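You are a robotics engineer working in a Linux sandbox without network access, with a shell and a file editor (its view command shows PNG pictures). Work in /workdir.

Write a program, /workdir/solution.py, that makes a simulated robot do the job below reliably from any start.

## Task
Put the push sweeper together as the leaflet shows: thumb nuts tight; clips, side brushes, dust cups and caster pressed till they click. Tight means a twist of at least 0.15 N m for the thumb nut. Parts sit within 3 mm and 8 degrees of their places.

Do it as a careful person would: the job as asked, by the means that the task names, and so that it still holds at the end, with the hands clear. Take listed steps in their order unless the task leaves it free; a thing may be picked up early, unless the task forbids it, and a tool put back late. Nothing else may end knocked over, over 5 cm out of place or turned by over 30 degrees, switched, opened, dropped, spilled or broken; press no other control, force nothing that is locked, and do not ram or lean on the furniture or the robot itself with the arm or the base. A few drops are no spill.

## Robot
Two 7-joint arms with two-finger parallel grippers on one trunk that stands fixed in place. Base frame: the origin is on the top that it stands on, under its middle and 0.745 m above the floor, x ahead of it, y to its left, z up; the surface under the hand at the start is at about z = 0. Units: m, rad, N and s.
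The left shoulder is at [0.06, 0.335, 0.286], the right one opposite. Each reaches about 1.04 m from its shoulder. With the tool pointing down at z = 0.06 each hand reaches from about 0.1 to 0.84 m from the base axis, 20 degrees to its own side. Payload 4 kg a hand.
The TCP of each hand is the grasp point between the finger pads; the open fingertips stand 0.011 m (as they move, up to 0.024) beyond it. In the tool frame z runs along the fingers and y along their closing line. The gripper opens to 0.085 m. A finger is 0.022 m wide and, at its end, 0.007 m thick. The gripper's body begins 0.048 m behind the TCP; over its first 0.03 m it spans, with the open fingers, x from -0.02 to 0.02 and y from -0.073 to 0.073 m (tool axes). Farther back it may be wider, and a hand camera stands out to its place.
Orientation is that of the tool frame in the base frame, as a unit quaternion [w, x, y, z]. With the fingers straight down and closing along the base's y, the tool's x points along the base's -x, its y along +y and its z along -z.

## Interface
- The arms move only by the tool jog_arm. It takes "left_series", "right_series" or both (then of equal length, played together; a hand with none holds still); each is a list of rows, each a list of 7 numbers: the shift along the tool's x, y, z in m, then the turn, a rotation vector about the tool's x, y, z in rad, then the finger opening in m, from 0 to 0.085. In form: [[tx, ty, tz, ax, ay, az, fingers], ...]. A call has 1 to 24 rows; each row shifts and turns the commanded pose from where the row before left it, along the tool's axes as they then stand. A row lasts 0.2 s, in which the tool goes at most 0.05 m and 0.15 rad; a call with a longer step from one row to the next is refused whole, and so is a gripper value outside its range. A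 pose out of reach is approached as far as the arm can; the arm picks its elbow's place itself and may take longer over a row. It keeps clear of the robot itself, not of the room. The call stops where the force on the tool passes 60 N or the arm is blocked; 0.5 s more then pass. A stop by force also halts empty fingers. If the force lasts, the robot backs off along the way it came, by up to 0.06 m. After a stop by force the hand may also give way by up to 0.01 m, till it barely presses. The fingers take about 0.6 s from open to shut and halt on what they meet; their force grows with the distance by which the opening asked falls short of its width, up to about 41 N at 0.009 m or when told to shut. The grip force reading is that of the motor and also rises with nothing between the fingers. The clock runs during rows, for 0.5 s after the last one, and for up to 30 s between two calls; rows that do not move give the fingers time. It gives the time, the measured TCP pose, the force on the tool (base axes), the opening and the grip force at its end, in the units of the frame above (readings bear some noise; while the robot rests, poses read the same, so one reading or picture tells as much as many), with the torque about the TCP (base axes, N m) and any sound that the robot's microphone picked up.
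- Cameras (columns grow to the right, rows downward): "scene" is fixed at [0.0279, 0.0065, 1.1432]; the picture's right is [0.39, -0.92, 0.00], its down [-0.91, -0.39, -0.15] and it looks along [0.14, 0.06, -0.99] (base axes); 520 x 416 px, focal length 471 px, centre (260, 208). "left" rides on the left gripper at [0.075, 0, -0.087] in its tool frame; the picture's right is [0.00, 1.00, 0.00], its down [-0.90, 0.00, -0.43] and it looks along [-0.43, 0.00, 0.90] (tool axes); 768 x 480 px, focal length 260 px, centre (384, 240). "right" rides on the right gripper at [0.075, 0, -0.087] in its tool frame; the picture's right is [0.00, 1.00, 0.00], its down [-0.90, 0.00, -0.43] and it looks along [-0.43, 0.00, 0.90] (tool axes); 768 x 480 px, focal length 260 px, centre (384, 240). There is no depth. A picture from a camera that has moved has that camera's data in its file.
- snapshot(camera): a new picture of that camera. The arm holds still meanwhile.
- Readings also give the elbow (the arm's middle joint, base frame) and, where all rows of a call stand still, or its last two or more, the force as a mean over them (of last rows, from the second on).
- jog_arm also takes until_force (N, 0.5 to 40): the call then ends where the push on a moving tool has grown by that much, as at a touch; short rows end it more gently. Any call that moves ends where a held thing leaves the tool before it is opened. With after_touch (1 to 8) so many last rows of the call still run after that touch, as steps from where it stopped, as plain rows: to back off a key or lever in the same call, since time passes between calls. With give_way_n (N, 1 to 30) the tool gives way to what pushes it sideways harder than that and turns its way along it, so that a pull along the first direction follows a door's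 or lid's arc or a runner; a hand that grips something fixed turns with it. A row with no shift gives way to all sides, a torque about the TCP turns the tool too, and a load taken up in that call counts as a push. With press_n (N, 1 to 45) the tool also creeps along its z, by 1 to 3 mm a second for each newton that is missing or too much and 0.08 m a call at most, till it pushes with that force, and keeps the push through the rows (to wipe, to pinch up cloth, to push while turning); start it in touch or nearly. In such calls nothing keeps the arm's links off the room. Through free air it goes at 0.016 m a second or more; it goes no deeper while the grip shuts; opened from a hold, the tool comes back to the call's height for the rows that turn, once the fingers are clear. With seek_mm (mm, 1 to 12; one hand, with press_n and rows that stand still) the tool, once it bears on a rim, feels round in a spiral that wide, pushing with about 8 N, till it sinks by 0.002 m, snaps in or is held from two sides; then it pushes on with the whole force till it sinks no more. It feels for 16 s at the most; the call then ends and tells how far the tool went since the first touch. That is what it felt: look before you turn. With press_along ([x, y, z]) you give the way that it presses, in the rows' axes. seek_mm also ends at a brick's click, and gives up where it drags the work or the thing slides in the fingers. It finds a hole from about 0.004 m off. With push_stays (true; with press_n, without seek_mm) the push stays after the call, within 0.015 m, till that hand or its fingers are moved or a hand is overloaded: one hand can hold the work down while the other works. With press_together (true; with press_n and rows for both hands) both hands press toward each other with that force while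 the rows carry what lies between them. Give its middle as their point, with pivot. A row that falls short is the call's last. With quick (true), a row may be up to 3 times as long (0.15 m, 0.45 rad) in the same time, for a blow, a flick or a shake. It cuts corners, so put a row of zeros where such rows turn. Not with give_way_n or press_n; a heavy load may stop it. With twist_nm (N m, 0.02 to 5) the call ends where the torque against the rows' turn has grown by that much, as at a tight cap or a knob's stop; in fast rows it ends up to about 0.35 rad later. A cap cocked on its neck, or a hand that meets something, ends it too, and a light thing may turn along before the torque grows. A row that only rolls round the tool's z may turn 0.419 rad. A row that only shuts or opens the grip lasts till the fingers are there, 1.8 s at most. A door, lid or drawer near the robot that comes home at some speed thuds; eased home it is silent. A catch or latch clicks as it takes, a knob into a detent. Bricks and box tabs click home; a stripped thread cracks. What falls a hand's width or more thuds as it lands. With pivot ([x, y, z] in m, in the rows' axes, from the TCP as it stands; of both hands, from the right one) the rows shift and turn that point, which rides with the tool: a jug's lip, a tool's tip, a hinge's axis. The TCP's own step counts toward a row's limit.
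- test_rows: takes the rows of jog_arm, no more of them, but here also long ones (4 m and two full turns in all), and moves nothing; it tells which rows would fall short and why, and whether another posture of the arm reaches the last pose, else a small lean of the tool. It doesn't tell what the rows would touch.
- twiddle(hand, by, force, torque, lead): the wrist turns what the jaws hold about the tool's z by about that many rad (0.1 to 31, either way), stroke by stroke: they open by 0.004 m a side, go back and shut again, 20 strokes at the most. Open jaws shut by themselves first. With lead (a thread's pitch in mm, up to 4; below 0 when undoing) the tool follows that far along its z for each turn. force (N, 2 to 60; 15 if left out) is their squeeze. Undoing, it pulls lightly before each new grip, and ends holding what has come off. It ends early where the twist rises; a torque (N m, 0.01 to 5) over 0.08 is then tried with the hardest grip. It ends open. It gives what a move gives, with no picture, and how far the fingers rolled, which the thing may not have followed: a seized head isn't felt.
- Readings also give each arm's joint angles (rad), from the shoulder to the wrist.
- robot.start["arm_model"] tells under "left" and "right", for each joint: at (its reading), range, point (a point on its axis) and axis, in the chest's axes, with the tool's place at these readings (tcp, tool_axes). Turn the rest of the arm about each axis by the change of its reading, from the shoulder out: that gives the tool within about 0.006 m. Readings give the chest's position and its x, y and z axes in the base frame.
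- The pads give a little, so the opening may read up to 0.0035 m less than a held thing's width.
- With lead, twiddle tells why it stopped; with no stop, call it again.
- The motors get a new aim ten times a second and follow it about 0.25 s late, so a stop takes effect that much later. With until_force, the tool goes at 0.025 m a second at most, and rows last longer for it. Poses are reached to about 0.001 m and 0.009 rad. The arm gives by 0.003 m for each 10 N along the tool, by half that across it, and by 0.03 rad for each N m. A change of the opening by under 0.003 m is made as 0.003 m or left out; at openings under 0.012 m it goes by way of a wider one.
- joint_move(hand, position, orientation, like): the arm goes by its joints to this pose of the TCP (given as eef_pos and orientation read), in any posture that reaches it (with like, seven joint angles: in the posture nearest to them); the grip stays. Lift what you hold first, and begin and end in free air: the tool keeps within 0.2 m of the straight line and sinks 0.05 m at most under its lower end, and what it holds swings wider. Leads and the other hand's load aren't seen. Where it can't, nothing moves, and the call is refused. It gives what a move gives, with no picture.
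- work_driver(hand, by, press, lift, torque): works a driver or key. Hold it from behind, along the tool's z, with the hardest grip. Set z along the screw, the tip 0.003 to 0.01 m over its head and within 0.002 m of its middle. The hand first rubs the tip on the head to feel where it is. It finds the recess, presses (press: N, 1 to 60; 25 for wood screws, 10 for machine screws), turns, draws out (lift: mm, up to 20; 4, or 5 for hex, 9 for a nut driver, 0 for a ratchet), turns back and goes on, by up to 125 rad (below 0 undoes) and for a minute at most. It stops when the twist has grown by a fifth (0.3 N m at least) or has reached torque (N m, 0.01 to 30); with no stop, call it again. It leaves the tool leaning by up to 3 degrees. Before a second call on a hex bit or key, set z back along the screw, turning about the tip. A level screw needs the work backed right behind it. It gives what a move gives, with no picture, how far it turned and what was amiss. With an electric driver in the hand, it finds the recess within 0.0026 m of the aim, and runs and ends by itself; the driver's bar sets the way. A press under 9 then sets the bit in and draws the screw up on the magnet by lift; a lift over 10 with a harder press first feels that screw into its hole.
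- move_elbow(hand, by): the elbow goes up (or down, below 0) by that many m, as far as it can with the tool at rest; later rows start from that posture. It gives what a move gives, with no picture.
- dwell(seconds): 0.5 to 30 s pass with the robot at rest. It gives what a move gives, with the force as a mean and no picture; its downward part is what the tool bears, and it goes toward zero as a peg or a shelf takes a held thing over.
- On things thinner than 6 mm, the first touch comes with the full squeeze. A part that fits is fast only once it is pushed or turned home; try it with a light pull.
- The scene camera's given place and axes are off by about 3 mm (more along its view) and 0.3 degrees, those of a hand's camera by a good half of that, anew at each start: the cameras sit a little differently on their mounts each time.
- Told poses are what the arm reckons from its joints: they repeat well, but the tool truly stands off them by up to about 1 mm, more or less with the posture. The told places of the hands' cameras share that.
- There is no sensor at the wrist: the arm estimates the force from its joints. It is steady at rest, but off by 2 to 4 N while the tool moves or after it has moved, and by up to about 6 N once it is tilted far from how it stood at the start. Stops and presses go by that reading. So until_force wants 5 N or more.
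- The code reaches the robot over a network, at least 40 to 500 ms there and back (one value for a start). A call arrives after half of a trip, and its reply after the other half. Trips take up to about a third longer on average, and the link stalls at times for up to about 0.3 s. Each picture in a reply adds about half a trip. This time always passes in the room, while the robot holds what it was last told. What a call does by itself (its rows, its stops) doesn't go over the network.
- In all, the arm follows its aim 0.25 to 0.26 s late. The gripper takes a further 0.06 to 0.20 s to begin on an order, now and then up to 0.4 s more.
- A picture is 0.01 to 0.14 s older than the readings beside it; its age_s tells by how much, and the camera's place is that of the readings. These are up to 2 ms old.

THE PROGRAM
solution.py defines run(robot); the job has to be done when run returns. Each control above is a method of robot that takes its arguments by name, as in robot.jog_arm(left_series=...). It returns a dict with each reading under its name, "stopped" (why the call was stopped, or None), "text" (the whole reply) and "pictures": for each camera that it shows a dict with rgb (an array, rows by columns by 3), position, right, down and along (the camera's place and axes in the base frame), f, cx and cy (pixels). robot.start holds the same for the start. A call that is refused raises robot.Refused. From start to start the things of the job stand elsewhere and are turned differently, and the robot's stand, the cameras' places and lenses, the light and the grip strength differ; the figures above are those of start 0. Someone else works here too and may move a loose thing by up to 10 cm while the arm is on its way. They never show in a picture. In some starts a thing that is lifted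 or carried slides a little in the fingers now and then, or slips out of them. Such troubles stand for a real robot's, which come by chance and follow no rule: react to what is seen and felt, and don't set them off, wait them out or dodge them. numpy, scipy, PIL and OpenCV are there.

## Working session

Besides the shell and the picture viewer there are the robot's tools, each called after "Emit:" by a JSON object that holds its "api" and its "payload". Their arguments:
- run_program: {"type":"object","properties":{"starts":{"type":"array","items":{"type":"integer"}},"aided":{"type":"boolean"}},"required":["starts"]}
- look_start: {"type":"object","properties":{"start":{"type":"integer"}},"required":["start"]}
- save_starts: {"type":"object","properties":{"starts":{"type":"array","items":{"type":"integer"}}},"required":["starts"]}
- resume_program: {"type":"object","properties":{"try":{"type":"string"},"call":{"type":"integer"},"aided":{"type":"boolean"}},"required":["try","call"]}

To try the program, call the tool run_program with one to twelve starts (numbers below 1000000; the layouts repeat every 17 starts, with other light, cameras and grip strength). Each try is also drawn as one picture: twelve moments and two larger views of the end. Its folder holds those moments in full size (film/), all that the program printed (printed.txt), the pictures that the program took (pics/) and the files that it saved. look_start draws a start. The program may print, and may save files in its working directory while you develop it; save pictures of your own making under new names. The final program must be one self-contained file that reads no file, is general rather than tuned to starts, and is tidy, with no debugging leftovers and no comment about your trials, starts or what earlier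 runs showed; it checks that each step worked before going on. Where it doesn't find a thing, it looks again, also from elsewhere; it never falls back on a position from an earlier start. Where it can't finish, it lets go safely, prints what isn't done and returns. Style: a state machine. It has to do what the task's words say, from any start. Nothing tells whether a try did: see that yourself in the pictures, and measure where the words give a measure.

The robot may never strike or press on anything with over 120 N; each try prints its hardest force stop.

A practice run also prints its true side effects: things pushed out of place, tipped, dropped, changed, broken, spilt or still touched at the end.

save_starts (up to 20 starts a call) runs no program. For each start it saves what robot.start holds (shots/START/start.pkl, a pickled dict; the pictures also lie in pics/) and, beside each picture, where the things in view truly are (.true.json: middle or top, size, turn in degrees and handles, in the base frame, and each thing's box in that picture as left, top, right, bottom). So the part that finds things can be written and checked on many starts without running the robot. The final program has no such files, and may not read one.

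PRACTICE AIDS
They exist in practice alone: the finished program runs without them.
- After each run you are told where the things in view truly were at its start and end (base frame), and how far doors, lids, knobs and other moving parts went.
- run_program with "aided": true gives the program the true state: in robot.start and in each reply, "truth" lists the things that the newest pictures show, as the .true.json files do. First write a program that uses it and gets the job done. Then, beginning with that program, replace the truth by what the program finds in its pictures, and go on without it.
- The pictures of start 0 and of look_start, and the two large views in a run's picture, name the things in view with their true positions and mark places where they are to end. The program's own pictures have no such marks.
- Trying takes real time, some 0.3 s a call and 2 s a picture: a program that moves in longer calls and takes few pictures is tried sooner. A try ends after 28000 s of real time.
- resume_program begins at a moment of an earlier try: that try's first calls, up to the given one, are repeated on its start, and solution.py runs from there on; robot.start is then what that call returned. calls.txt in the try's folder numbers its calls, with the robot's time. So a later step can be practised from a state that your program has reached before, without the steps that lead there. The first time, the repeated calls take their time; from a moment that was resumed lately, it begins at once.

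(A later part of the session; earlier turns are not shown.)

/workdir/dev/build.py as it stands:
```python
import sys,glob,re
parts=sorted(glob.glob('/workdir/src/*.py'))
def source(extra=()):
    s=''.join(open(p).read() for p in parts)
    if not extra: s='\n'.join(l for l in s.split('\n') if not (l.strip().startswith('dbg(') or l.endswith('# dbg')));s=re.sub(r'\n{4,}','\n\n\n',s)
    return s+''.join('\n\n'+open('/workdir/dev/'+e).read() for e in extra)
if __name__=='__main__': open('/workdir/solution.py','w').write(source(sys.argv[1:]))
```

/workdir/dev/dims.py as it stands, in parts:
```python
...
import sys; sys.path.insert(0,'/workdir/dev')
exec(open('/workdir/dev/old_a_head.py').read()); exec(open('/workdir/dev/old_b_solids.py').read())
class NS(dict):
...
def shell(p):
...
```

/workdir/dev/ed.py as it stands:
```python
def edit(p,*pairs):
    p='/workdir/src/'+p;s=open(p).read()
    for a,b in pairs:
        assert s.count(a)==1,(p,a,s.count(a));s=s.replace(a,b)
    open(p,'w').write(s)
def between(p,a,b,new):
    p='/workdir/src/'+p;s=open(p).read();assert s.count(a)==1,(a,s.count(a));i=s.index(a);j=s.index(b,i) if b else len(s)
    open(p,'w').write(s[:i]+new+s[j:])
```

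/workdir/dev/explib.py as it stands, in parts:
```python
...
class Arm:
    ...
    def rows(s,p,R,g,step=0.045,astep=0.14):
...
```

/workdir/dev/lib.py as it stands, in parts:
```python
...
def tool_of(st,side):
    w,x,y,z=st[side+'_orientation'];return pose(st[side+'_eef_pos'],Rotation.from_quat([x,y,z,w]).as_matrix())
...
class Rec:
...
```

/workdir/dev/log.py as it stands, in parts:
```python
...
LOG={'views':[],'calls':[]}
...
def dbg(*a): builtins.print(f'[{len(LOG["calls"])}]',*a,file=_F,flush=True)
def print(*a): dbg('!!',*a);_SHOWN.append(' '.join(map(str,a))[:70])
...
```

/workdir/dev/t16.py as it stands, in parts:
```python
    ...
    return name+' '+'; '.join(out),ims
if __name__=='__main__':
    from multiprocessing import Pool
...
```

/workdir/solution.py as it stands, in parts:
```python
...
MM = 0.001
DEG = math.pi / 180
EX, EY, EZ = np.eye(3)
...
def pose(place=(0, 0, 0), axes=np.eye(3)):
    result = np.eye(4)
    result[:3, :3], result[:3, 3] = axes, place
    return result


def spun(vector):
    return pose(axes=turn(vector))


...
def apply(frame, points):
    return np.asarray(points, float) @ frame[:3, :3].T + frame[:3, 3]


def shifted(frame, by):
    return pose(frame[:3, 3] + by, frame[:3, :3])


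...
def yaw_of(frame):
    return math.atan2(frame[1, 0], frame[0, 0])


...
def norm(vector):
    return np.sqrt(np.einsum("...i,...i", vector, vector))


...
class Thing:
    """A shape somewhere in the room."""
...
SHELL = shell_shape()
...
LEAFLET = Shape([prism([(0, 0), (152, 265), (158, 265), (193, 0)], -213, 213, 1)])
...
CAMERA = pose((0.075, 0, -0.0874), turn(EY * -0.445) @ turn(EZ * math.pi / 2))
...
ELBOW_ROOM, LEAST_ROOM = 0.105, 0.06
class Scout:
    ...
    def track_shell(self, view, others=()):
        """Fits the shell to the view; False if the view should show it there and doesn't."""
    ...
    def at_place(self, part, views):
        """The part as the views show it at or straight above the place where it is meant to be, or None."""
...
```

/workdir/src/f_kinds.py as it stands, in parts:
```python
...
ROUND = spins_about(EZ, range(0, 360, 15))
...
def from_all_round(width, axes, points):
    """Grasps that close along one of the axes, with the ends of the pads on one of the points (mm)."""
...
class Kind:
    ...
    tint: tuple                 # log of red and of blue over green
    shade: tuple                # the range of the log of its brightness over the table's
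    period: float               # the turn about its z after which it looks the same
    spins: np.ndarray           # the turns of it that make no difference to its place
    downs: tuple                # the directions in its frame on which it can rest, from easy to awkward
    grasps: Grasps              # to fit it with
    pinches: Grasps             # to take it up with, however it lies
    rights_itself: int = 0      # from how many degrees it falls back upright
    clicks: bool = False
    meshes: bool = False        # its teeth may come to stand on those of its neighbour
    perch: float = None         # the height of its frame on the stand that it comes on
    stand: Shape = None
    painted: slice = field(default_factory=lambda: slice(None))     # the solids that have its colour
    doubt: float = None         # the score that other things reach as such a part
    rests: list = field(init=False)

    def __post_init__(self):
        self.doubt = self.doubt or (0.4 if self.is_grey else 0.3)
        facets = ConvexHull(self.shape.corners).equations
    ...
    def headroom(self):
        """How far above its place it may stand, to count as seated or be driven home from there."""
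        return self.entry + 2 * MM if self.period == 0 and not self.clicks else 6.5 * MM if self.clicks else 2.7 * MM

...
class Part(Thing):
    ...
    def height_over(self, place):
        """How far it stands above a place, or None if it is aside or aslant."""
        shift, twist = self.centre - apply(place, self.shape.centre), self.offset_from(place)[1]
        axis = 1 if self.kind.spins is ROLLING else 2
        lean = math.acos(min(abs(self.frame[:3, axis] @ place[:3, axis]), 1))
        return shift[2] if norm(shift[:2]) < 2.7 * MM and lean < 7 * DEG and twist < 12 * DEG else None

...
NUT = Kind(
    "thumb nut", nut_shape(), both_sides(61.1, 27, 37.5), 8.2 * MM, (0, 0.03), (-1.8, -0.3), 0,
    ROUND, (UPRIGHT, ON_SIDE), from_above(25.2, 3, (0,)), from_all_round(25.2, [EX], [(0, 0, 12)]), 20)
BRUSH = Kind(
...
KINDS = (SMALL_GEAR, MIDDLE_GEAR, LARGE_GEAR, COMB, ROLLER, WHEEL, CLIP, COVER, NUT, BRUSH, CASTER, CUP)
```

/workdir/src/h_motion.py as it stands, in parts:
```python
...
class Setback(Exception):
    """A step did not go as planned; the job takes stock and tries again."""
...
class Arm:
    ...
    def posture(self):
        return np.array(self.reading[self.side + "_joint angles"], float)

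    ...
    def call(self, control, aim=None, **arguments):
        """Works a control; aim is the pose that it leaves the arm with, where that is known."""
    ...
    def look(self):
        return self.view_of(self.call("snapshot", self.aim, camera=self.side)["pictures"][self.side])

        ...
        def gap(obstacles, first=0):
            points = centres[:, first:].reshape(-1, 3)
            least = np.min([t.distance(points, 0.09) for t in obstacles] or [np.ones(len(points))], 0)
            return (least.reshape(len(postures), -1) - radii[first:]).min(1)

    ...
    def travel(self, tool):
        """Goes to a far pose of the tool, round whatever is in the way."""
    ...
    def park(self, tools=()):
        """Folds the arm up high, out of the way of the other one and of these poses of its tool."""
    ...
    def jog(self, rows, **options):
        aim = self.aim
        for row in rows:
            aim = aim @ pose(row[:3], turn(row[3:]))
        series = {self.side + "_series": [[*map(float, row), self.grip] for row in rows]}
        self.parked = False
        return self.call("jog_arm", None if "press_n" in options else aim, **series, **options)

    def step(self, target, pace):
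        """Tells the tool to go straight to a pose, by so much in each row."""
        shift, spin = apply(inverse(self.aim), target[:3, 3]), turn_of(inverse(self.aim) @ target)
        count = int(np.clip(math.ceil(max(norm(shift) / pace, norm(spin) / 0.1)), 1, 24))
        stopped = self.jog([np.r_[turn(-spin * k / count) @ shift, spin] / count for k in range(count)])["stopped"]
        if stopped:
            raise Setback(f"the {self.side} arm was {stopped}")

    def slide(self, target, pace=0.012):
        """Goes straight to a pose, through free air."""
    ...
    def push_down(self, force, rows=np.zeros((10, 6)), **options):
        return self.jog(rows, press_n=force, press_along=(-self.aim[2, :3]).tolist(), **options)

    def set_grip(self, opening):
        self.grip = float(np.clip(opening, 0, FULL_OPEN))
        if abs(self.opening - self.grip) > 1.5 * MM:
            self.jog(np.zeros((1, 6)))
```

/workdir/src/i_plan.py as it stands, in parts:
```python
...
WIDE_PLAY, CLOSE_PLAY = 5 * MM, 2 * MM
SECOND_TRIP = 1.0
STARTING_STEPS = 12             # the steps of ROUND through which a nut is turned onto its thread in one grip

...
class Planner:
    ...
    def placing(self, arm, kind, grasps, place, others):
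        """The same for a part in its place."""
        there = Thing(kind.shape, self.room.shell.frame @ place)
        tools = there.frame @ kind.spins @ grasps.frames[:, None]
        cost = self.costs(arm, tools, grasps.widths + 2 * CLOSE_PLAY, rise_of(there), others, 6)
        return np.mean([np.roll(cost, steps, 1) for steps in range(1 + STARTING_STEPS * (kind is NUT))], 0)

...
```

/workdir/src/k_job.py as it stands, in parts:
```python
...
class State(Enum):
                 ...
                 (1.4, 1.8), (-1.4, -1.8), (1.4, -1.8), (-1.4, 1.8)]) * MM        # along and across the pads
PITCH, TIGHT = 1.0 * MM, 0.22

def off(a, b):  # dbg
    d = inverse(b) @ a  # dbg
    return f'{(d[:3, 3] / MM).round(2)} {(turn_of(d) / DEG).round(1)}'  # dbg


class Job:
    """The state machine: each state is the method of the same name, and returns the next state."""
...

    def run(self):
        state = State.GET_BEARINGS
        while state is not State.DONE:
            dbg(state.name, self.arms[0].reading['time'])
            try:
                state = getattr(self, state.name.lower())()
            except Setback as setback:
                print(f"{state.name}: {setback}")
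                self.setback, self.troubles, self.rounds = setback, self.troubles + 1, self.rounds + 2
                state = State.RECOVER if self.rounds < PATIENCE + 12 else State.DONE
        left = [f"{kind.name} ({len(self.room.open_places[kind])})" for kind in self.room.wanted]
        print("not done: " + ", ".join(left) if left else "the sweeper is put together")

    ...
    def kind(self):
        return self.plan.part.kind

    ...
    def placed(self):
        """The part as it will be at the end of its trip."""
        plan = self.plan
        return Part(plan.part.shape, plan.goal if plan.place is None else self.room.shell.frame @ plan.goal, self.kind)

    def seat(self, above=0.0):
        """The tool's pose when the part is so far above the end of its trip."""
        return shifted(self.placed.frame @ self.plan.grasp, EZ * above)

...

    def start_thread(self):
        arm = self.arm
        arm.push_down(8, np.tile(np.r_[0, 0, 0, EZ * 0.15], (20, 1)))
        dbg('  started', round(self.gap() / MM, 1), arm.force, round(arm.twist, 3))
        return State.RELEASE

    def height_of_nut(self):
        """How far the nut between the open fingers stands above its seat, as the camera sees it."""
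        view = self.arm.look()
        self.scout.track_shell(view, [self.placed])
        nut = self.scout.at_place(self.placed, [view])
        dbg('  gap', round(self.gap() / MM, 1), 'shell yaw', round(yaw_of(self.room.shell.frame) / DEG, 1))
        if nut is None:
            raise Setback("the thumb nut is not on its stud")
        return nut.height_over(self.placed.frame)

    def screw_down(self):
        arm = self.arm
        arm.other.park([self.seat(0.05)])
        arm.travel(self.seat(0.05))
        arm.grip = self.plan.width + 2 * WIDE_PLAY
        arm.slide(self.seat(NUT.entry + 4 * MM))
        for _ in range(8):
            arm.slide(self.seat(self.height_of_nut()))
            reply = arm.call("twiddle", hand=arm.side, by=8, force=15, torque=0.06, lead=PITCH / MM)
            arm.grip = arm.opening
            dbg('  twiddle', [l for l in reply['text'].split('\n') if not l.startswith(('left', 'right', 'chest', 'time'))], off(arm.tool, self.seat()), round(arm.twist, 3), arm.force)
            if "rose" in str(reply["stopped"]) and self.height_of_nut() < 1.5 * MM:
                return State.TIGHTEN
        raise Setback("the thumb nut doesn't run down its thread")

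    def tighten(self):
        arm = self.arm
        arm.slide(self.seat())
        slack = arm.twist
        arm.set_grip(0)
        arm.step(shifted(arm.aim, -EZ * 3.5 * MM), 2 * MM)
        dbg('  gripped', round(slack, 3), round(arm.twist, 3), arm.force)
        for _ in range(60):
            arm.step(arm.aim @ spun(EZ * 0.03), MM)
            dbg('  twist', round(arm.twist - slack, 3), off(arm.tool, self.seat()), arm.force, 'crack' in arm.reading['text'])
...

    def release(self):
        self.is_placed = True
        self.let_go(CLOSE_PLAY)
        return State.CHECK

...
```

View /workdir/v/a.png

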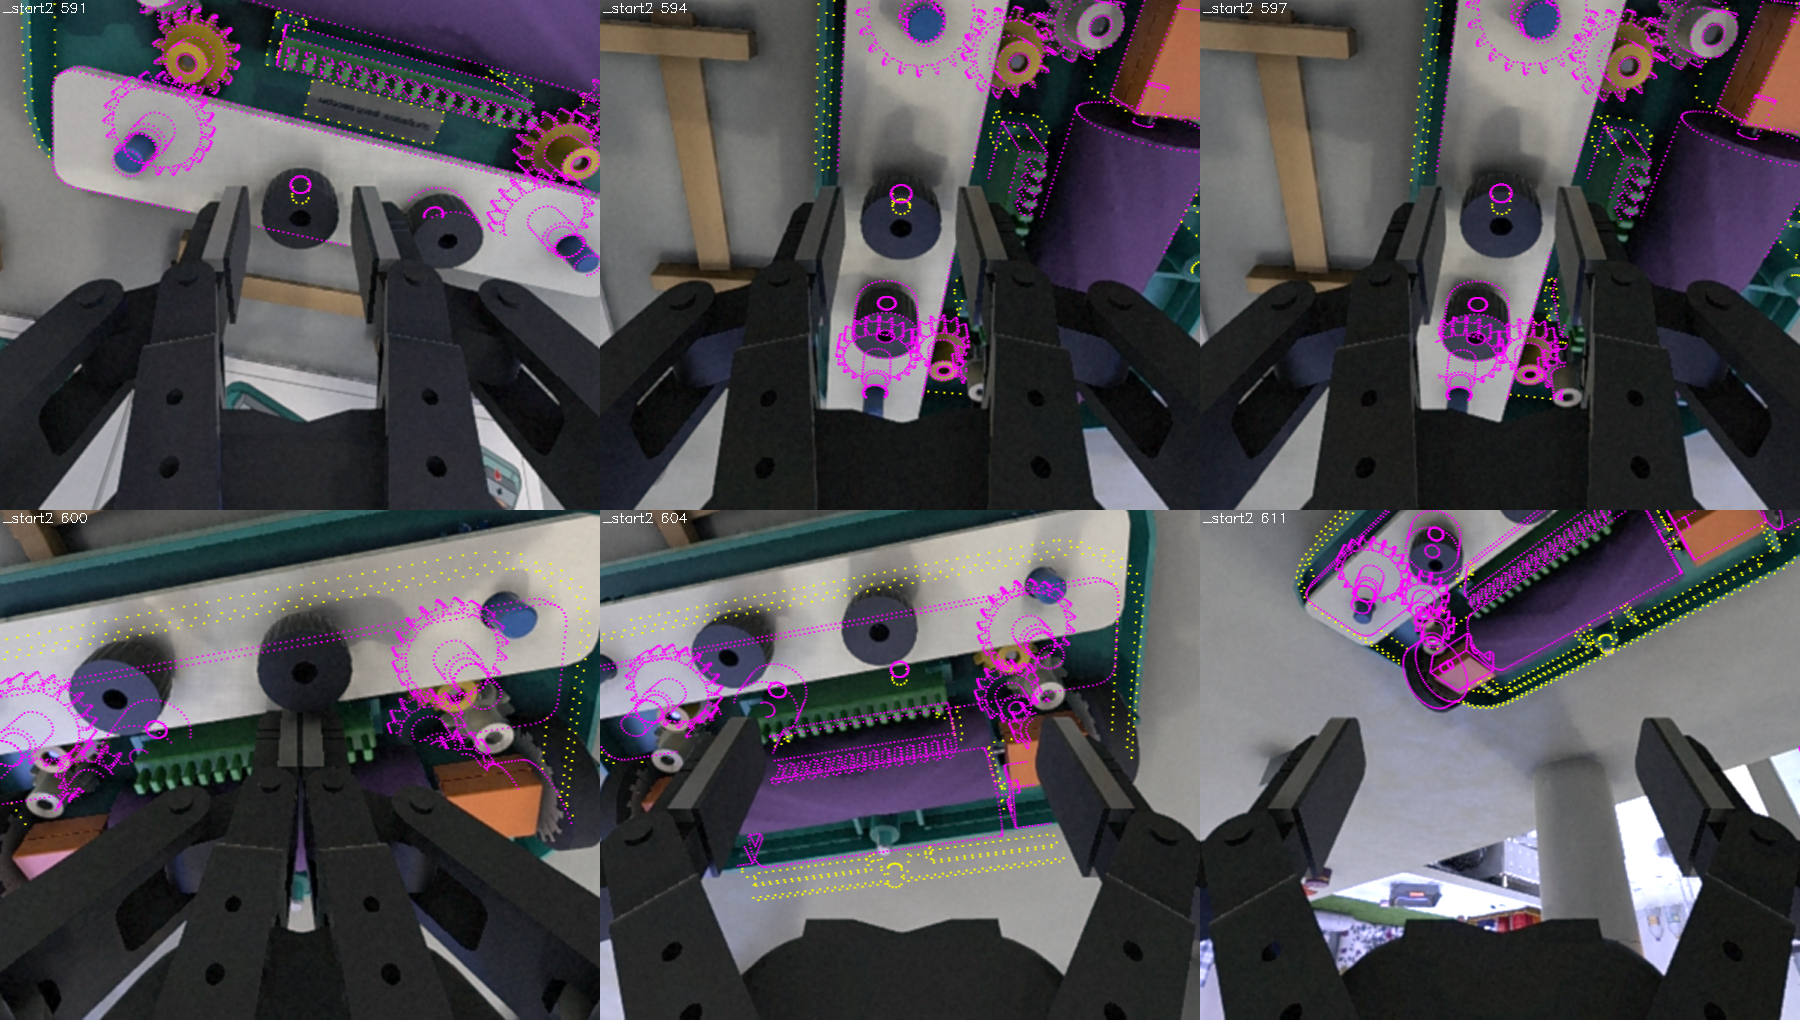

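```bash
cd /workdir/dev; cat > t31.py <<'E'
from lib import *
for run in sys.argv[1:]:
    r=Rec(run);C=r.log['calls'];last={s:r.log['start'] for s in('left','right')};rows=[]
    for n,(c,a,rep) in enumerate(C):
        if c=='snapshot': continue
        side=a.get('hand') or ('left' if 'left_series' in a else 'right')
        T=tool_of(rep,side);q=np.array(rep[side+'_joint angles']);dq=q-np.array(last[side][side+'_joint angles']);last[side]=rep
        o='left' if side=='right' else 'right'
        if T[2,3]>0.09 and T[2,2]<-0.97: rows.append((side=='left',-T[:3,2]@rep[side+'_moment'],c=='joint_move',*q,*dq,n+1))
    R=np.array(rows,float)
    for s in (0,1):
        A=R[R[:,0]==s];tw=A[:,1];print(run,s,len(A),'mean',tw.mean().round(3),'sd',tw.std().round(3),'pct',np.percentile(tw,[0,5,25,50,75,95,100]).round(2))
        X=np.c_[np.ones(len(A)),A[:,3:10],np.tanh(A[:,10:17]/0.02)];k=np.linalg.lstsq(X,tw,rcond=None)[0];print('   ',k.round(3),'res',(tw-X@k).std().round(3))
E
python t31.py 015_start0 015_start2 015_start5; grep -n "twist\|moment" /workdir/runs/015_start0/calls.txt | head -5
```

```text
015_start0 0 107 mean -0.049 sd 0.097 pct [-0.32 -0.22 -0.11 -0.04  0.01  0.09  0.17]
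    [ 0.29  -0.094  0.04   0.265 -0.104 -0.026 -0.109  0.022 -0.007  0.025 -0.001  0.046 -0.017  0.006  0.002] res 0.075
015_start0 1 110 mean -0.02 sd 0.108 pct [-0.3  -0.19 -0.09 -0.02  0.06  0.15  0.23]
    [-0.005  0.066 -0.1    0.166 -0.009  0.18   0.04   0.002 -0.014  0.04  -0.008  0.024 -0.012 -0.035  0.009] res 0.082
015_start2 0 79 mean 0.006 sd 0.128 pct [-0.24 -0.21 -0.09  0.02  0.11  0.2   0.26]
    [-0.098 -0.042  0.066 -0.137  0.042 -0.127  0.053 -0.003  0.005  0.064  0.049  0.023  0.008 -0.035  0.029] res 0.099
015_start2 1 113 mean 0.003 sd 0.112 pct [-0.25 -0.19 -0.08  0.02  0.09  0.16  0.24]
    [-0.042  0.035 -0.117 -0.067  0.013  0.009  0.071  0.013  0.029  0.01  -0.    -0.02   0.028 -0.021 -0.019] res 0.098
015_start5 0 110 mean 0.001 sd 0.073 pct [-0.16 -0.1  -0.05  0.    0.05  0.11  0.22]
    [ 0.124  0.042 -0.059  0.032 -0.042  0.115 -0.042 -0.017 -0.028  0.026 -0.014  0.003 -0.014 -0.013 -0.014] res 0.058
015_start5 1 108 mean -0.097 sd 0.096 pct [-0.29 -0.25 -0.17 -0.09 -0.03  0.05  0.21]
    [-0.532 -0.004  0.153  0.017  0.133 -0.026  0.159  0.004 -0.022  0.033  0.004  0.043  0.004  0.002 -0.008] res 0.084
```

```bash
cd /workdir; ls dev runs | tr '\n' ' '; head -30 runs/015_start2/calls.txt; sed -n 586,596p runs/015_start2/calls.txt; du -sh runs; df -h /workdir | tail -1; cat src/g_finder.py
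```

```text
dev: build.py cal.pkl dims.py e1.py e2.py e3.py e4.py ed.py explib.py fitdims.py grip.py k.py lib.py log.py m1.py m2.py m3.py m4.py mont.py mosaic.py old_a_head.py old_b_solids.py ov.py shell.pkl show.py t1.py t10.py t11.py t12.py t13.py t14.py t15.py t16.py t17.py t18.py t19.py t2.py t20.py t21.py t22.py t23.py t24.py t25.py t26.py t27.py t28.py t29.py t3.py t30.py t31.py t4.py t5.py t6.py t7.py t8.py t9.py tri.py z.py  runs: 002_start3 003_start0 004_start0 006_start34 007_start2 008_start17 008_start18 008_start20 008_start21 008_start22 008_start23 009_start0 010_start15 010_start2 010_start6 011_start0 012_start0 012_start1 012_start2 012_start3 012_start4 013_start1 013_start2 013_start4 013_start5 013_start7 014_start0 014_start1 014_start2 014_start4 015_start0 015_start2 015_start3 015_start5 1 0.2 s snapshot
2 0.6 s snapshot
3 3.1 s jog_arm
4 4.4 s jog_arm
5 12.2 s joint_move
6 14.2 s joint_move
7 18.6 s joint_move
8 18.9 s snapshot
9 24.6 s joint_move
10 24.8 s snapshot
11 30.7 s joint_move
12 30.9 s snapshot
13 36.5 s joint_move
14 36.8 s snapshot
15 51.8 s joint_move
16 52.0 s snapshot
17 62.4 s joint_move
18 65.3 s joint_move
19 65.5 s snapshot
20 70.8 s joint_move
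21 73.7 s joint_move
22 74.0 s snapshot
23 81.9 s joint_move
24 84.7 s joint_move
25 91.6 s joint_move
26 91.8 s snapshot
27 106.5 s joint_move
28 106.8 s snapshot
29 112.3 s joint_move
30 112.5 s snapshot
586 1207.7 s jog_arm
587 1209.2 s jog_arm
588 1209.5 s snapshot
589 1218.0 s joint_move
590 1219.5 s jog_arm
591 1219.8 s snapshot
592 1220.9 s jog_arm
593 1245.4 s twiddle
594 1245.7 s snapshot
595 1249.8 s jog_arm
596 1294.0 s twiddle
1.8G	runs
/dev/vda        252G  3.4G   78G   5% /


# ---------------------------------------------------------------- finding the parts

def disc(radius):
    return cv2.getStructuringElement(cv2.MORPH_ELLIPSE, (2 * radius + 1,) * 2)


def silhouette(view, thing, solids=slice(None)):
    """A window of the picture round a thing, and the pixels in it that these of its solids cover."""
    around = view.project(thing.corners)
    low = np.clip(around.min(0) - 9, 0, PICTURE_SIZE - 1).astype(int)
    high = np.clip(around.max(0) + 11, low + 1, PICTURE_SIZE).astype(int)
    mask = np.zeros((high - low)[::-1], np.uint8)
    for solid in thing.shape.solids[solids]:
        pixels = np.clip(np.round(view.project(apply(thing.frame, solid.corners))), -9999, 9999) - low
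        cv2.fillConvexPoly(mask, cv2.convexHull(np.int32(pixels)), 1)
    return np.s_[low[1]:high[1], low[0]:high[0]], mask


def paint_of(view, kind, shade):
    """The pixels that have about the colour of such a part."""
    colourful = norm(view.tint) > 0.19
    if not kind.is_grey:
        hue = np.arctan2(view.tint[..., 1], view.tint[..., 0])
        return colourful & (np.abs(hue - math.atan2(*kind.tint[::-1])) < 16 * DEG)
    return ~colourful & (shade > kind.shade[0]) & (shade < kind.shade[1])


def ends_match(view, caster):
    """1 if the caster's ball glints and its bore is dark, as far as they are in sight; less if not."""
    def brightness(points):
        return view.sample(view.bright, view.project(apply(caster.frame, points)))

    eye = apply(inverse(caster.frame), view.eye)
    ball = np.array([(*spot, z) for radius, z in ((6.5, 22), (4.5, 24.5), (2, 25.8)) for spot in circle(radius)]) * MM
    ball = ball[~caster.shape.hides(eye, ball, -MM)]
    bore, rim = (brightness(np.insert(circle(radius), 2, 0, 1) * MM) for radius in (2, 7.5))
    glint = np.ptp(brightness(ball)) if len(ball) > 20 else 1
    depth = np.median(rim) - bore.max() if unit(eye)[2] < -0.35 else 1
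    return np.interp(glint, (0.15, 0.45), (0.75, 1)) * np.interp(depth, (0, 0.15), (0.75, 1))


def ways_to_lie(kind):
    """Each rest of a part, with the yaws that tell its looks apart."""
    for rest in [pose((0, 0, kind.perch or 0))] * bool(kind.perch) + kind.rests:
        period = kind.period if abs(rest[2, 2]) > 0.99 else math.tau
        yield rest, np.arange(0, period + 1e-3, np.clip(2.5 * MM / kind.shape.radius, 2 * DEG, period / 4 + 1e-2))


class Finder:
    """Picks the parts that lie on the table out of one view: blobs of their colour give guesses, their edges decide."""

    def __init__(self, view, others, kinds=KINDS):
        self.view, self.others, self.kinds = view, others, kinds
        pixels = np.mgrid[2:PICTURE_SIZE[1]:4, 2:PICTURE_SIZE[0]:4].reshape(2, -1)[::-1].T
        ground = view.on_level(pixels, 0.005)
        near = norm(ground - view.eye) < min(0.75, 2.4 * view.eye[2])
        clear = (view.shows(ground, others, 3 * MM) & near).reshape(PICTURE_SIZE[::-1] // 4)
        self.clear = cv2.resize(np.uint8(clear), tuple(PICTURE_SIZE), interpolation=cv2.INTER_NEAREST) > 0
        self.free = self.clear.copy()
        coarse = np.uint8(np.clip(np.exp(view.bright[2::4, 2::4]) * 110, 1, 255))
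        coarse[~clear] = (np.indices(clear.shape).sum(0) % 2 * 255)[~clear]
        table = cv2.medianBlur(coarse, 2 * int(0.02 * view.focal / view.eye[2]) + 1)
        self.shade = view.bright - np.log(np.clip(cv2.resize(table, tuple(PICTURE_SIZE)), 10, 128) / 110)
        detail = cv2.GaussianBlur(self.shade, (0, 0), 0.8) - cv2.GaussianBlur(self.shade, (0, 0), 2.5)
        self.busy = np.abs(detail) > 0.035 + 0.5 * view.grain
        self.paints = {kind: paint_of(view, kind, self.shade) for kind in KINDS}
        grey, soft = norm(view.tint) <= 0.19, cv2.GaussianBlur(view.tint, (0, 0), 1.5)
        self.paints[CUP] = grey & (soft[..., 1] - soft[..., 0] > 0.06)
        self.paints[SMALL_GEAR] = self.paints[CASTER] = grey & (
            cv2.morphologyEx(np.uint8(self.busy), cv2.MORPH_CLOSE, disc(3)) > 0)

    def guesses(self, kind):
        """The middle of each blob that has about the size of such a part, and how far from it to search (px)."""
        paint = cv2.morphologyEx(np.uint8(self.paints[kind] & self.free), cv2.MORPH_OPEN, disc(1))
        _, _, stats, middles = cv2.connectedComponentsWithStats(paint)
        size = np.sort(np.ptp(np.vstack([solid.corners for solid in kind.shape.solids[kind.painted]]), axis=0))
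        found = []
        for area, middle in zip(stats[1:, cv2.CC_STAT_AREA], middles[1:]):
            place = self.view.on_level(middle, 0.015)
            scale = self.view.focal / ((place - self.view.eye) @ self.view.frame[:3, 2])
            if 0.3 * size[0] * size[2] < area / scale ** 2 < 3.5 * size[1] * size[2]:
                found.append((area / scale ** 2, middle, int(np.clip(0.3 * size[2] * scale, 6, SWEEP_REACH))))
        return [guess[1:] for guess in sorted(found, key=lambda guess: -guess[0])[:10]]

    def judged(self, part):
        """The part, fitted to the picture and given a score from 0 to 1."""
        view, kind = self.view, part.kind
        outline = Outline(view, part, self.others, 400)
        frame = settle([outline], part, ON_TABLE, reaches=(3, 2, 2))
        if part.shape.radius > 0.048 and len(outline) >= 8 and abs(frame[2, 1]) < 0.3:
            slid = [frame @ pose(EY * by) for by in np.arange(-0.4, 0.4, 0.0125) * part.shape.radius]
            part = part.at(max(slid, key=outline.agreement))
            outline = Outline(view, part, self.others, 400)
            frame = settle([outline], part, ON_TABLE, reaches=(3, 2, 2))
        part = Part(kind.shape, frame, kind, seen_from=float(norm(part.centre - view.eye)))
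        window, whole = silhouette(view, part)
        inside = (cv2.erode(silhouette(view, part, kind.painted)[1], disc(1)) > 0) & self.clear[window]
        ring = (cv2.dilate(whole, disc(8)) > cv2.dilate(whole, disc(4))) & self.free[window]
        if inside.sum() < 30 or ring.sum() < 30 or outline.share < 0.7:
            return part
        shade, tint = np.median(self.shade[window][inside]), np.median(view.tint[window][inside], 0)
        paint = self.paints[kind][window]
        crowding = (self.busy[window] | paint if kind.is_grey and kind is not CUP else paint)[ring].mean()
        part.score = outline.agreement(frame) * (1 - max(0, crowding - 0.15) * (0.5 if kind.perch else 1))
        shadow = min(np.median(self.shade[window][ring]), 0)
        part.score *= np.clip(1 + 4 * min(shade - shadow - kind.shade[0], kind.shade[1] - shade), 0, 1)
        if kind.is_grey:
            part.score *= np.clip(2 - norm(tint - kind.tint) / 0.07, 0, 1)
        else:
            part.score *= min(1, paint[inside].mean() / 0.75, norm(tint) / norm(np.array(kind.tint)) / 0.6)
        if kind in (ROLLER, WHEEL) and part.is_upright:
            red, blue = view.tint[window][ring].T
            on_wood = np.mean((red > 0.05) & (blue < -0.1)) > 0.08
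            part.score *= 1 if on_wood == bool(part.stand) else 0.75
        part.score *= ends_match(view, part) if kind is CASTER else 1
        return part

    def best_at(self, kind, middle, reach):
        """The way in which such a part lies at this pixel, if it does."""
        best = None
        for order, (rest, yaws) in enumerate(ways_to_lie(kind)):
            part = Part(kind.shape, rest, kind)
            part.frame = shifted(rest, self.view.on_level(middle, part.centre[2]) - part.centre)
            part = max((self.judged(part.at(sweep(self.view, part, some, reach, self.others)))
                        for some in np.array_split(yaws, 2 if yaws[-1] > 5 else 1)), key=lambda p: p.score)
            part.score *= 0.96 if order and kind is not CASTER else 1
            if best is None or part.score > best.score:
                best = part
            if (order or not kind.perch) and (best.score > 0.85 or best.score < 0.12 and kind.is_grey):
                break
        return best

    def misses(self, part):
        """Whether the part is not there, although the view shows its spot plainly."""
        view = self.view
        if part.askew or norm(part.centre - view.eye) > np.clip(part.seen_from, 0.35, 0.5):
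            return False
        plain = view.shows(part.corners[::5], self.others).mean() > 0.9 and view.sample(self.clear, view.project(part.centre))
        if plain and part.is_sure:
            return refit(view, part, leeway((4, 4, 0), (0, 0, 4)), ON_TABLE, others=self.others)[1] < 0.27
        return plain and self.judged(part).score < part.kind.doubt - 0.05

    def parts(self, known=()):
        """All the parts that the view shows; those that are known are also tried where they lay."""
        known = [part for part in known if not part.askew and self.view.shows(part.centre[None], self.others)[0]]
        found, candidates = [], []

        def accept(least):
            for part in sorted(candidates, key=lambda p: -p.score):
                window, whole = silhouette(self.view, part)
                if part.score > least and self.free[window][(whole > 0) & self.clear[window]].mean() > 0.5:
                    found.append(part)
                    self.free[window][cv2.dilate(whole, disc(3)) > 0] = False

        for kinds in ([k for k in KINDS if not k.is_grey], (COVER, CUP), (WHEEL,), (NUT, SMALL_GEAR, CASTER)):
            candidates += [self.judged(part) for part in known if part.kind in kinds]
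            candidates += [self.best_at(kind, *guess) for kind in kinds if kind in self.kinds
                           for guess in self.guesses(kind)]
            accept(0.6 if kinds[0].is_grey else 0.45)
        accept(0.4)
        return found


def lattice(half, step):
    """Offsets within half a box's size."""
    return np.stack(np.meshgrid(*[np.arange(-(h // step), h // step + 0.5) * step for h in half]), -1).reshape(-1, 3)


class Locator:
    """Finds one part in several views at once, where one view can't tell how it lies."""

    UNKNOWN = 0.3

    def __init__(self, kind, views, others):
        self.kind, self.views, self.others = kind, views, others
        self.paints = [self.paint_in(view) for view in views]
        self.chance = np.random.default_rng(0)
        body = Shape(kind.shape.solids[kind.painted])
        flesh = self.chance.uniform(body.low, body.high, (3000, 3))
        flesh = flesh[(body.distance(flesh) < -0.7 * MM)]
        self.flesh = flesh[:600][np.argsort(-norm(flesh[:600] - body.centre))[:400:5]]

    def paint_in(self, view):
        """1 where the picture has the part's colour and nothing known has it, 0 where it has another."""
        kind, lighter = self.kind, view.bright + np.where(view.bright < -0.4, 0.4, 0) * (self.kind.shade[1] > 0)
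        paint = np.float32(paint_of(view, kind, lighter))
        alike = [part for part in self.others if isinstance(part, Part) and (
            part.kind is kind or part.kind.is_grey and kind.is_grey
            and min(kind.shade[1], part.kind.shade[1]) > max(kind.shade[0], part.kind.shade[0]))]
        telling = np.full(paint.shape, not (kind.is_grey and kind.shade[0] < 0 < kind.shade[1]))
        for thing in self.others:
            window, mask = silhouette(view, thing)
            telling[window] |= mask > 0
        for thing in alike:
            window, mask = silhouette(view, thing)
            telling[window] &= cv2.dilate(mask, disc(2)) == 0
        paint[~telling] *= self.UNKNOWN
        window, mask = silhouette(view, view.blockers[0])
        paint[window][cv2.dilate(mask, disc(3)) > 0] = self.UNKNOWN
        return paint

    def votes(self, points, paints):
        return np.mean([view.sample(paint, view.project(points)) for view, paint in zip(self.views, paints)], 0)

    def outlines(self, part, most):
        return [outline for outline in (Outline(view, part, self.others, most) for view in self.views) if len(outline) >= 8]

    def slid(self, frame, offsets):
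        """The frame, moved by the offset that brings its outlines nearest to edges, with a rough score."""
        part = Thing(self.kind.shape, frame)
        scores, shares = np.zeros(len(offsets)), 0.5
        for outline in self.outlines(part, 160):
            shifts = outline.view.project(part.centre + offsets) - outline.view.project(part.centre)
            scores, shares = scores + outline.share * outline.slid(frame, np.round(shifts).astype(int)), shares + outline.share
        return scores.max() / shares, shifted(frame, offsets[scores.argmax()])

    def judged(self, frame, free):
        """The part, fitted to all the views from this frame and given a score from 0 to 1."""
        kind = self.kind
        part = Part(kind.shape, frame, kind, studied=True)
        part.frame = settle(self.outlines(part, 250), part, free, reaches=(5, 4, 3))
        if 0 < kind.period < math.pi:
            spins = spins_about(EZ, np.linspace(0, kind.period / DEG, 30 if kind is BRUSH else 5, endpoint=False))
            part.frame = max((self.slid(part.frame @ spin, np.zeros((1, 3))) for spin in spins), key=lambda s: s[0])[1]
        part.frame = settle(self.outlines(part, 400), part, free, reaches=(3, 2, 2))
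        outlines, flesh = self.outlines(part, 400), apply(part.frame, self.flesh)
        shares = np.array([outline.share for outline in outlines])
        if shares.sum() > 1:
            agreements = [outline.agreement(part.frame) * (ends_match(outline.view, part) if kind is CASTER else 1)
                          for outline in outlines]
            paint = np.concatenate([view.sample(paint, view.project(flesh[view.shows(flesh, self.others)]))
                                    for view, paint in zip(self.views, self.paints)] + [[0]])
            sunk = -min([thing.distance(flesh).min() for thing in self.others] + [part.corners[:, 2].min()])
            part.score = shares @ agreements / shares.sum() * min(1, np.mean(paint > 0) / 0.75)
            part.score *= np.interp(sunk, (1.5 * MM, 5 * MM), (1, 0.5))
            part.seen_from = min(norm(view.eye - part.centre) for view in self.views)
        return part

    def best_of(self, frames, offsets, free, count):
        trials = sorted((self.slid(frame, offsets) for frame in frames), key=lambda trial: -trial[0])[:count]
        return max((self.judged(frame, free) for _, frame in trials), key=lambda part: part.score)

    def at_rest(self, near):
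        """The part in one of its rests on the table, close to a point."""
        frames = [flat_pose(0, 0, yaw) @ rest for rest, yaws in ways_to_lie(self.kind) for yaw in yaws]
        frames = [shifted(frame, (near - apply(frame, self.kind.shape.centre)) * (1, 1, 0)) for frame in frames]
        return self.best_of(frames, lattice((0.0125, 0.0125, 0), MM), leeway((5, 5, 0.7), (0.5, 0.5, 10)), 10)

    def askew(self, cells):
        """The part in any pose, where its colour shows among these points."""
        votes, found = self.votes(cells, [cv2.GaussianBlur(paint, (0, 0), 4) for paint in self.paints]), []
        while not found or len(found) < 3 and votes.max() > 0.4 and max(part.score for part in found) < 0.6:
            peak = cells[votes.argmax()]
            votes[norm(cells - peak) < 0.025] = 0
            found.append(self.best_of(self.filling(peak), lattice((0.0045,) * 3, 1.5 * MM), leeway((5,) * 3, (15,) * 3), 20))
        part = max(found, key=lambda part: part.score)
        part.askew = True
        return part

    def filling(self, point):
        """Various frames in which the part holds this point and is covered by its colour in all the views."""
        paints, draw = [cv2.GaussianBlur(paint, (0, 0), 1.5) for paint in self.paints], self.chance
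        flesh = self.flesh - self.kind.shape.centre

        def merit(axes, centres):
            points = flesh @ axes.transpose(0, 2, 1) + centres[:, None]
            return self.votes(points, paints).mean(1) + 30 * np.minimum(points[..., 2].min(1), 0)

        axes = Rotation.from_quat(draw.normal(size=(4000, 4))).as_matrix()
        centres = point - np.einsum("nij,nj->ni", axes, draw.choice(flesh, len(axes))) * draw.uniform(size=(len(axes), 1))
        merits = merit(axes, centres)
        axes, centres, merits = (array[np.argsort(-merits)[:300]] for array in (axes, centres, merits))
        for scale in np.geomspace(4 * MM, 0.7 * MM, 40):
            turns = Rotation.from_rotvec(draw.normal(0, 0.6 * scale / self.kind.shape.radius, centres.shape))
            trial = turns.as_matrix() @ axes, centres + draw.normal(0, 0.6 * scale, centres.shape)
            new = merit(*trial)
            better = new > merits
            axes[better], centres[better], merits[better] = trial[0][better], trial[1][better], new[better]
        frames, symmetry = [], self.kind.spins[:, :3, :3]
        for k in np.argsort(-merits):
            if len(frames) < 60 and all(np.sum((f[:3, :3] @ symmetry) * axes[k], (1, 2)).max() < 2.93 for f in frames):
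                frames.append(pose(centres[k] - axes[k] @ self.kind.shape.centre, axes[k]))
        return frames
```

```bash
cd /workdir/dev; cat > resume.py <<'E'
import json as _json
class _Rb:
    def __init__(s,robot,start): s.r=robot;s.start=start
    def __getattr__(s,k): return getattr(s.r,k)
def resumed_job(robot):
    run_,n=RESUME;log=pickle.load(open(f'/workdir/runs/{run_}/log.pkl','rb'))
    reading=dict(log['start'])
    for c,a,r in log['calls'][:n]: reading.update(r)
    LOG['start']=log['start'];LOG['calls']+=log['calls'][:n]
    job=Job(_Rb(robot,reading));room=job.room;K={k.name:k for k in KINDS}
    e=next(e for e in log['views'] if e['n']>n)
    room.shell,room.leaflet=Thing(SHELL,e['shell']),Thing(LEAFLET,e['leaflet'])
    room.parts=[Part(K[k].shape,f,K[k],*t) for k,f,*t in e['parts']]
    room.bounds,room.on_table=e['bounds'],e['on_table'];room.stands=[Thing(K[k].stand,f) for k,f in e['stands']]
    for k in KINDS: room.open_places[k]=[p for p in k.places if not any(q.fitted and q.kind is k and norm(q.frame[:3,3]-p[:3,3])<0.005 for q in room.parts)]
    for a in job.arms:
        vs=[v for v in log['views'] if v['side']==a.side and v['n']<=e['n']]
        a.mount,a.calibrated=[v for v in log['views'] if v['side']==a.side][-1]['mount'],True
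        def T(r,s=a.side): w,x,y,z=r[s+'_orientation'];return pose(r[s+'_eef_pos'],Rotation.from_quat([x,y,z,w]).as_matrix())
        a.camera_offsets=[np.array(v['pos'])-apply(T(v['reading']),CAMERA[:3,3]) for v in vs]
        a.grip=a.opening
    job.scout.surroundings=LEAST_ROOM
    return job
def _run(robot): resumed_job(robot).run(State.CHOOSE)
E
cat > build.py <<'E'
import sys,glob,re
parts=sorted(glob.glob('/workdir/src/*.py'))
def source(extra=()):
    s=''.join(open(p).read() for p in parts)
    if not extra: s='\n'.join(l for l in s.split('\n') if not (l.strip().startswith('dbg(') or l.endswith('# dbg')));s=re.sub(r'\n{4,}','\n\n\n',s)
    return s+''.join('\n\n'+(open('/workdir/dev/'+e).read() if e.endswith('.py') else 'RESUME=(%r,%s)\n'%tuple(e.split(':'))+open('/workdir/dev/resume.py').read()) for e in extra)
if __name__=='__main__': open('/workdir/solution.py','w').write(source(sys.argv[1:]))
E
python - <<'E'
from ed import *
edit('i_plan.py',("STARTING_STEPS = 12             # the steps of ROUND through which a nut is turned onto its thread in one grip",
"STROKE = 120 * DEG              # the turn that a nut is given in one grip"),
("        return np.mean([np.roll(cost, steps, 1) for steps in range(1 + STARTING_STEPS * (kind is NUT))], 0)",
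"        reach = round(STROKE / 2 / math.tau * len(ROUND) + 1) * kind.threaded\n        return np.mean([np.roll(cost, steps, 1) for steps in range(-reach, reach + 1)], 0)"))
edit('f_kinds.py',("    clicks: bool = False\n","    clicks: bool = False\n    threaded: bool = False\n"),
("self.entry + 2 * MM if self.period == 0 and not self.clicks else","self.entry + 2 * MM if self.threaded else"),
("from_all_round(25.2, [EX], [(0, 0, 12)]), 20)","from_all_round(25.2, [EX], [(0, 0, 12)]), 20,\n    threaded=True)"))
edit('h_motion.py',("norm(spin) / 0.1)","norm(spin) / 0.14)"),
("    def set_grip(self, opening):",'''    def roll(self, angle, pace, lead=0.0, **options):
        """Turns the tool about its z by so much in each row, following a thread; tells whether it was stopped."""
        count = math.ceil(abs(angle) / pace)
        return bool(self.jog(np.tile(np.r_[EZ * lead / math.tau, EZ] * angle / count, (count, 1)), **options)["stopped"])

    def set_grip(self, opening):'''))
edit('k_job.py',("    def run(self):\n        state = State.GET_BEARINGS\n","    def run(self, state=State.GET_BEARINGS):\n"))
between('k_job.py',"    def start_thread(self):","    def release(self):",'''    def start_thread(self):
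        arm = self.arm
        arm.roll(-STROKE / 2, 0.14)
        arm.push_down(8, np.tile(np.r_[0, 0, 0, EZ * STROKE / 16], (16, 1)))
        dbg('  started', round(self.gap() / MM, 1), arm.force, round(arm.twist, 3))
        return State.RELEASE

    def height_of_nut(self):
        """How far the nut between the open fingers stands above its seat, as the camera sees it."""
        view = self.arm.look()
        before = self.seat()  # dbg
        self.scout.track_shell(view, [self.placed])
        nut = self.scout.at_place(self.placed, [view])
        dbg('  gap', round(self.gap() / MM, 1), 'shell yaw', round(yaw_of(self.room.shell.frame) / DEG, 1), off(self.seat(), before), self.arm.posture.round(2))
        if nut is None:
            raise Setback("the thumb nut is not on its stud")
        return nut.height_over(self.placed.frame)

    def grip_nut(self, height, depth):
        """Takes the nut at the beginning of a stroke, and bears down on it as far as the arm gives by that depth."""
        arm = self.arm
        arm.slide(self.seat(height) @ spun(-EZ * STROKE / 2))
        arm.set_grip(0)
        if abs(arm.opening - self.plan.width) > 2.5 * MM:
            raise Setback("the fingers don't find the thumb nut")
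        arm.step(shifted(arm.aim, -EZ * depth), 2 * MM)

    def free_nut(self, depth):
        self.arm.step(shifted(self.arm.aim, EZ * depth), 2 * MM)
        self.arm.set_grip(self.plan.width + 2 * WIDE_PLAY)

    def screw_down(self):
        arm, lead = self.arm, PITCH * STROKE / math.tau
        arm.other.park([self.seat(0.05)])
        arm.travel(self.seat(0.05))
        arm.grip = self.plan.width + 2 * WIDE_PLAY
        arm.slide(self.seat(NUT.entry + 4 * MM))
        for _ in range(10):
            height = self.height_of_nut()
            if height < NEARLY_DOWN + lead:
                return State.TIGHTEN
            for level in np.arange(height, NEARLY_DOWN + lead, -lead)[:3]:
                self.grip_nut(level, 2 * MM)
                slack = arm.twist  # dbg
                is_stiff = arm.roll(STROKE, 0.2, PITCH, twist_nm=0.15)
                dbg('  stroke', is_stiff, round(slack, 2), round(arm.twist, 2), arm.force, off(arm.tool, self.seat()))
                self.free_nut(2 * MM)
                if is_stiff:
                    break
        raise Setback("the thumb nut doesn't run down its thread")

    def tighten(self):
        pass

''')
edit('k_job.py',("PITCH, TIGHT = 1.0 * MM, 0.22","PITCH, NEARLY_DOWN, TIGHT = 1.0 * MM, 0.5 * MM, 0.22"))
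E
cat > e5.py <<'E'
def tighten(self):
    arm=self.arm
    for k in range(8):
        self.grip_nut(0.2*MM,5*MM);slack=arm.twist
        for half in range(2):
            st=arm.roll(STROKE/2,0.045,PITCH,twist_nm=0.2)
            dbg('  slow',st,round(slack,2),round(arm.twist,2),arm.force,off(arm.tool,self.seat()),arm.reading['stopped'])
            if st: break
        if st: break
        self.free_nut(5*MM);self.height_of_nut()
    arm.call('dwell',arm.aim,seconds=1);dbg('  dwell',round(arm.twist,3),arm.force,off(arm.tool,self.seat()))
    arm.set_grip(self.plan.width+2*WIDE_PLAY);dbg('  open',round(arm.twist,3),arm.force,off(arm.tool,self.seat()))
    arm.step(shifted(arm.aim,EZ*3*MM),2*MM);self.height_of_nut()
    for depth in (5,8):
        self.grip_nut(0,depth*MM);slack=arm.twist
        for k in range(22):
            arm.roll(0.025,0.025);dbg('  twist',k,round(arm.twist-slack,3),arm.force,off(arm.tool,self.seat()),round(arm.opening/MM,1))
        held=arm.twist;arm.step(shifted(arm.aim,EZ*depth*MM),2*MM);up=arm.twist;arm.set_grip(self.plan.width+2*WIDE_PLAY)
        dbg('  let go',round(slack,2),round(held,2),round(up,2),round(arm.twist,2));self.height_of_nut()
    self.is_tight=True
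    return State.RELEASE
Job.tighten=tighten
_record=Job.record
def record(self):
    _record(self);return State.DONE
Job.record=record
E
cd ..; python dev/show.py 015_start2 'CHOOSE|PLAN|RECORD' 440 570; python dev/build.py log.py 015_start2:562 e5.py
```

```text
## 015_start2
[441] RECORD 818.5
[441] CHOOSE 818.5
[441] PLAN cover left 0.51 [0.061 0. 0.032] [0.45 0.143 0.013] w 46.0 lean 0 0
[471] RECORD 859.9
[471] CHOOSE 859.9
[471] PLAN thumb nut left 0.31 [0.061 0.027 0.037] [0.514 0.413 0.008] w 25.2 lean 0 0
[474] CHOOSE 866.2
[481] CHOOSE 884.9
[481] PLAN thumb nut left 0.3 [0.061 0.027 0.037] [0.514 0.414 0.008] w 25.2 lean 0 0
[553] RECORD 1138.5
[553] CHOOSE 1138.5
[553] PLAN thumb nut right 0.4 [0.061 -0.027 0.037] [0.379 -0.171 0.008] w 25.2 lean 0 0
[556] CHOOSE 1149.9
[562] CHOOSE 1164.0
[562] PLAN thumb nut right 0.4 [0.061 -0.027 0.037] [0.379 -0.171 0.008] w 25.2 lean 0 0
```

Emit:
{"api": "resume_program", "payload": {"try": "015_start2", "call": 562}}

```text
start 2: the program ran to its end; ended at 2172 s after 389 calls; force stops 0; side effects: none; picture: runs/016_start2/film.png
truly, at the start (base frame, m): sweeper shell middle [0.304, 0.146, 0.023], turned -90.0 degrees; small gear middle [0.223, 0.365, 0.01], turned 45.0 degrees; middle gear middle [0.091, 0.426, 0.01], turned 21.0 degrees; large gear middle [0.385, 0.355, 0.019], turned -36.0 degrees; sweeper wheel middle [0.451, -0.195, 0.033], turned -90.0 degrees; small gear middle [0.526, -0.184, 0.01], turned -30.0 degrees; middle gear middle [0.28, -0.225, 0.01], turned -85.0 degrees; sweeper wheel middle [0.449, -0.248, 0.033], turned -90.0 degrees; brush roller middle [0.451, -0.089, 0.033], turned -90.0 degrees; lint comb middle [0.071, 0.509, 0.019], turned -5.0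 degrees; gear cover middle [0.45, 0.143, 0.013], turned -89.0 degrees; axle clip middle [0.449, 0.351, 0.008], turned 79.0 degrees; dust cup middle [0.288, 0.543, 0.017], turned 169.0 degrees; thumb nut middle [0.514, 0.413, 0.008], turned 85.0 degrees; side brush middle [0.481, 0.572, 0.009], turned -2.0 degrees; axle clip middle [0.145, 0.208, 0.008], turned 73.0 degrees
truly, at the end (base frame, m): sweeper shell middle [0.3, 0.096, 0.023], turned -38.0 degrees; small gear middle [0.375, 0.046, 0.021], turned -33.0 degrees; middle gear middle [0.378, 0.072, 0.021], turned 38.0 degrees; large gear middle [0.269, 0.198, 0.03], turned 167.0 degrees; sweeper wheel middle [0.376, 0.014, 0.031], turned -38.0 degrees; small gear middle [0.233, 0.156, 0.021], turned -107.0 degrees; middle gear middle [0.258, 0.165, 0.021], turned 146.0 degrees; large gear middle [0.406, 0.092, 0.03], turned 112.0 degrees; sweeper wheel middle [0.2, 0.151, 0.031], turned -38.0 degrees; brush roller middle [0.289, 0.081, 0.031], turned -38.0 degrees; lint comb middle [0.31, 0.109, 0.023], turned -38.0 degrees; gear cover middle [0.337, 0.145, 0.035], turned -38.0 degrees; axle clip middle [0.355, 0.03, 0.037], turned -38.0 degrees; dust cup middle [0.288, 0.543, 0.017], turned 169.0 degrees; thumb nut middle [0.316, 0.161, 0.045], turned 30.0 degrees; side brush middle [0.481, 0.572, 0.009], turned -2.0 degrees
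13 msgs: SEARCH: the left hand falls short of its aim | SEARCH: there is no room to take a look | SEARCH: the right arm finds no free way | not done: thumb nut (1), side brush (2), caster (1), dust cup (2) cpu 178
```

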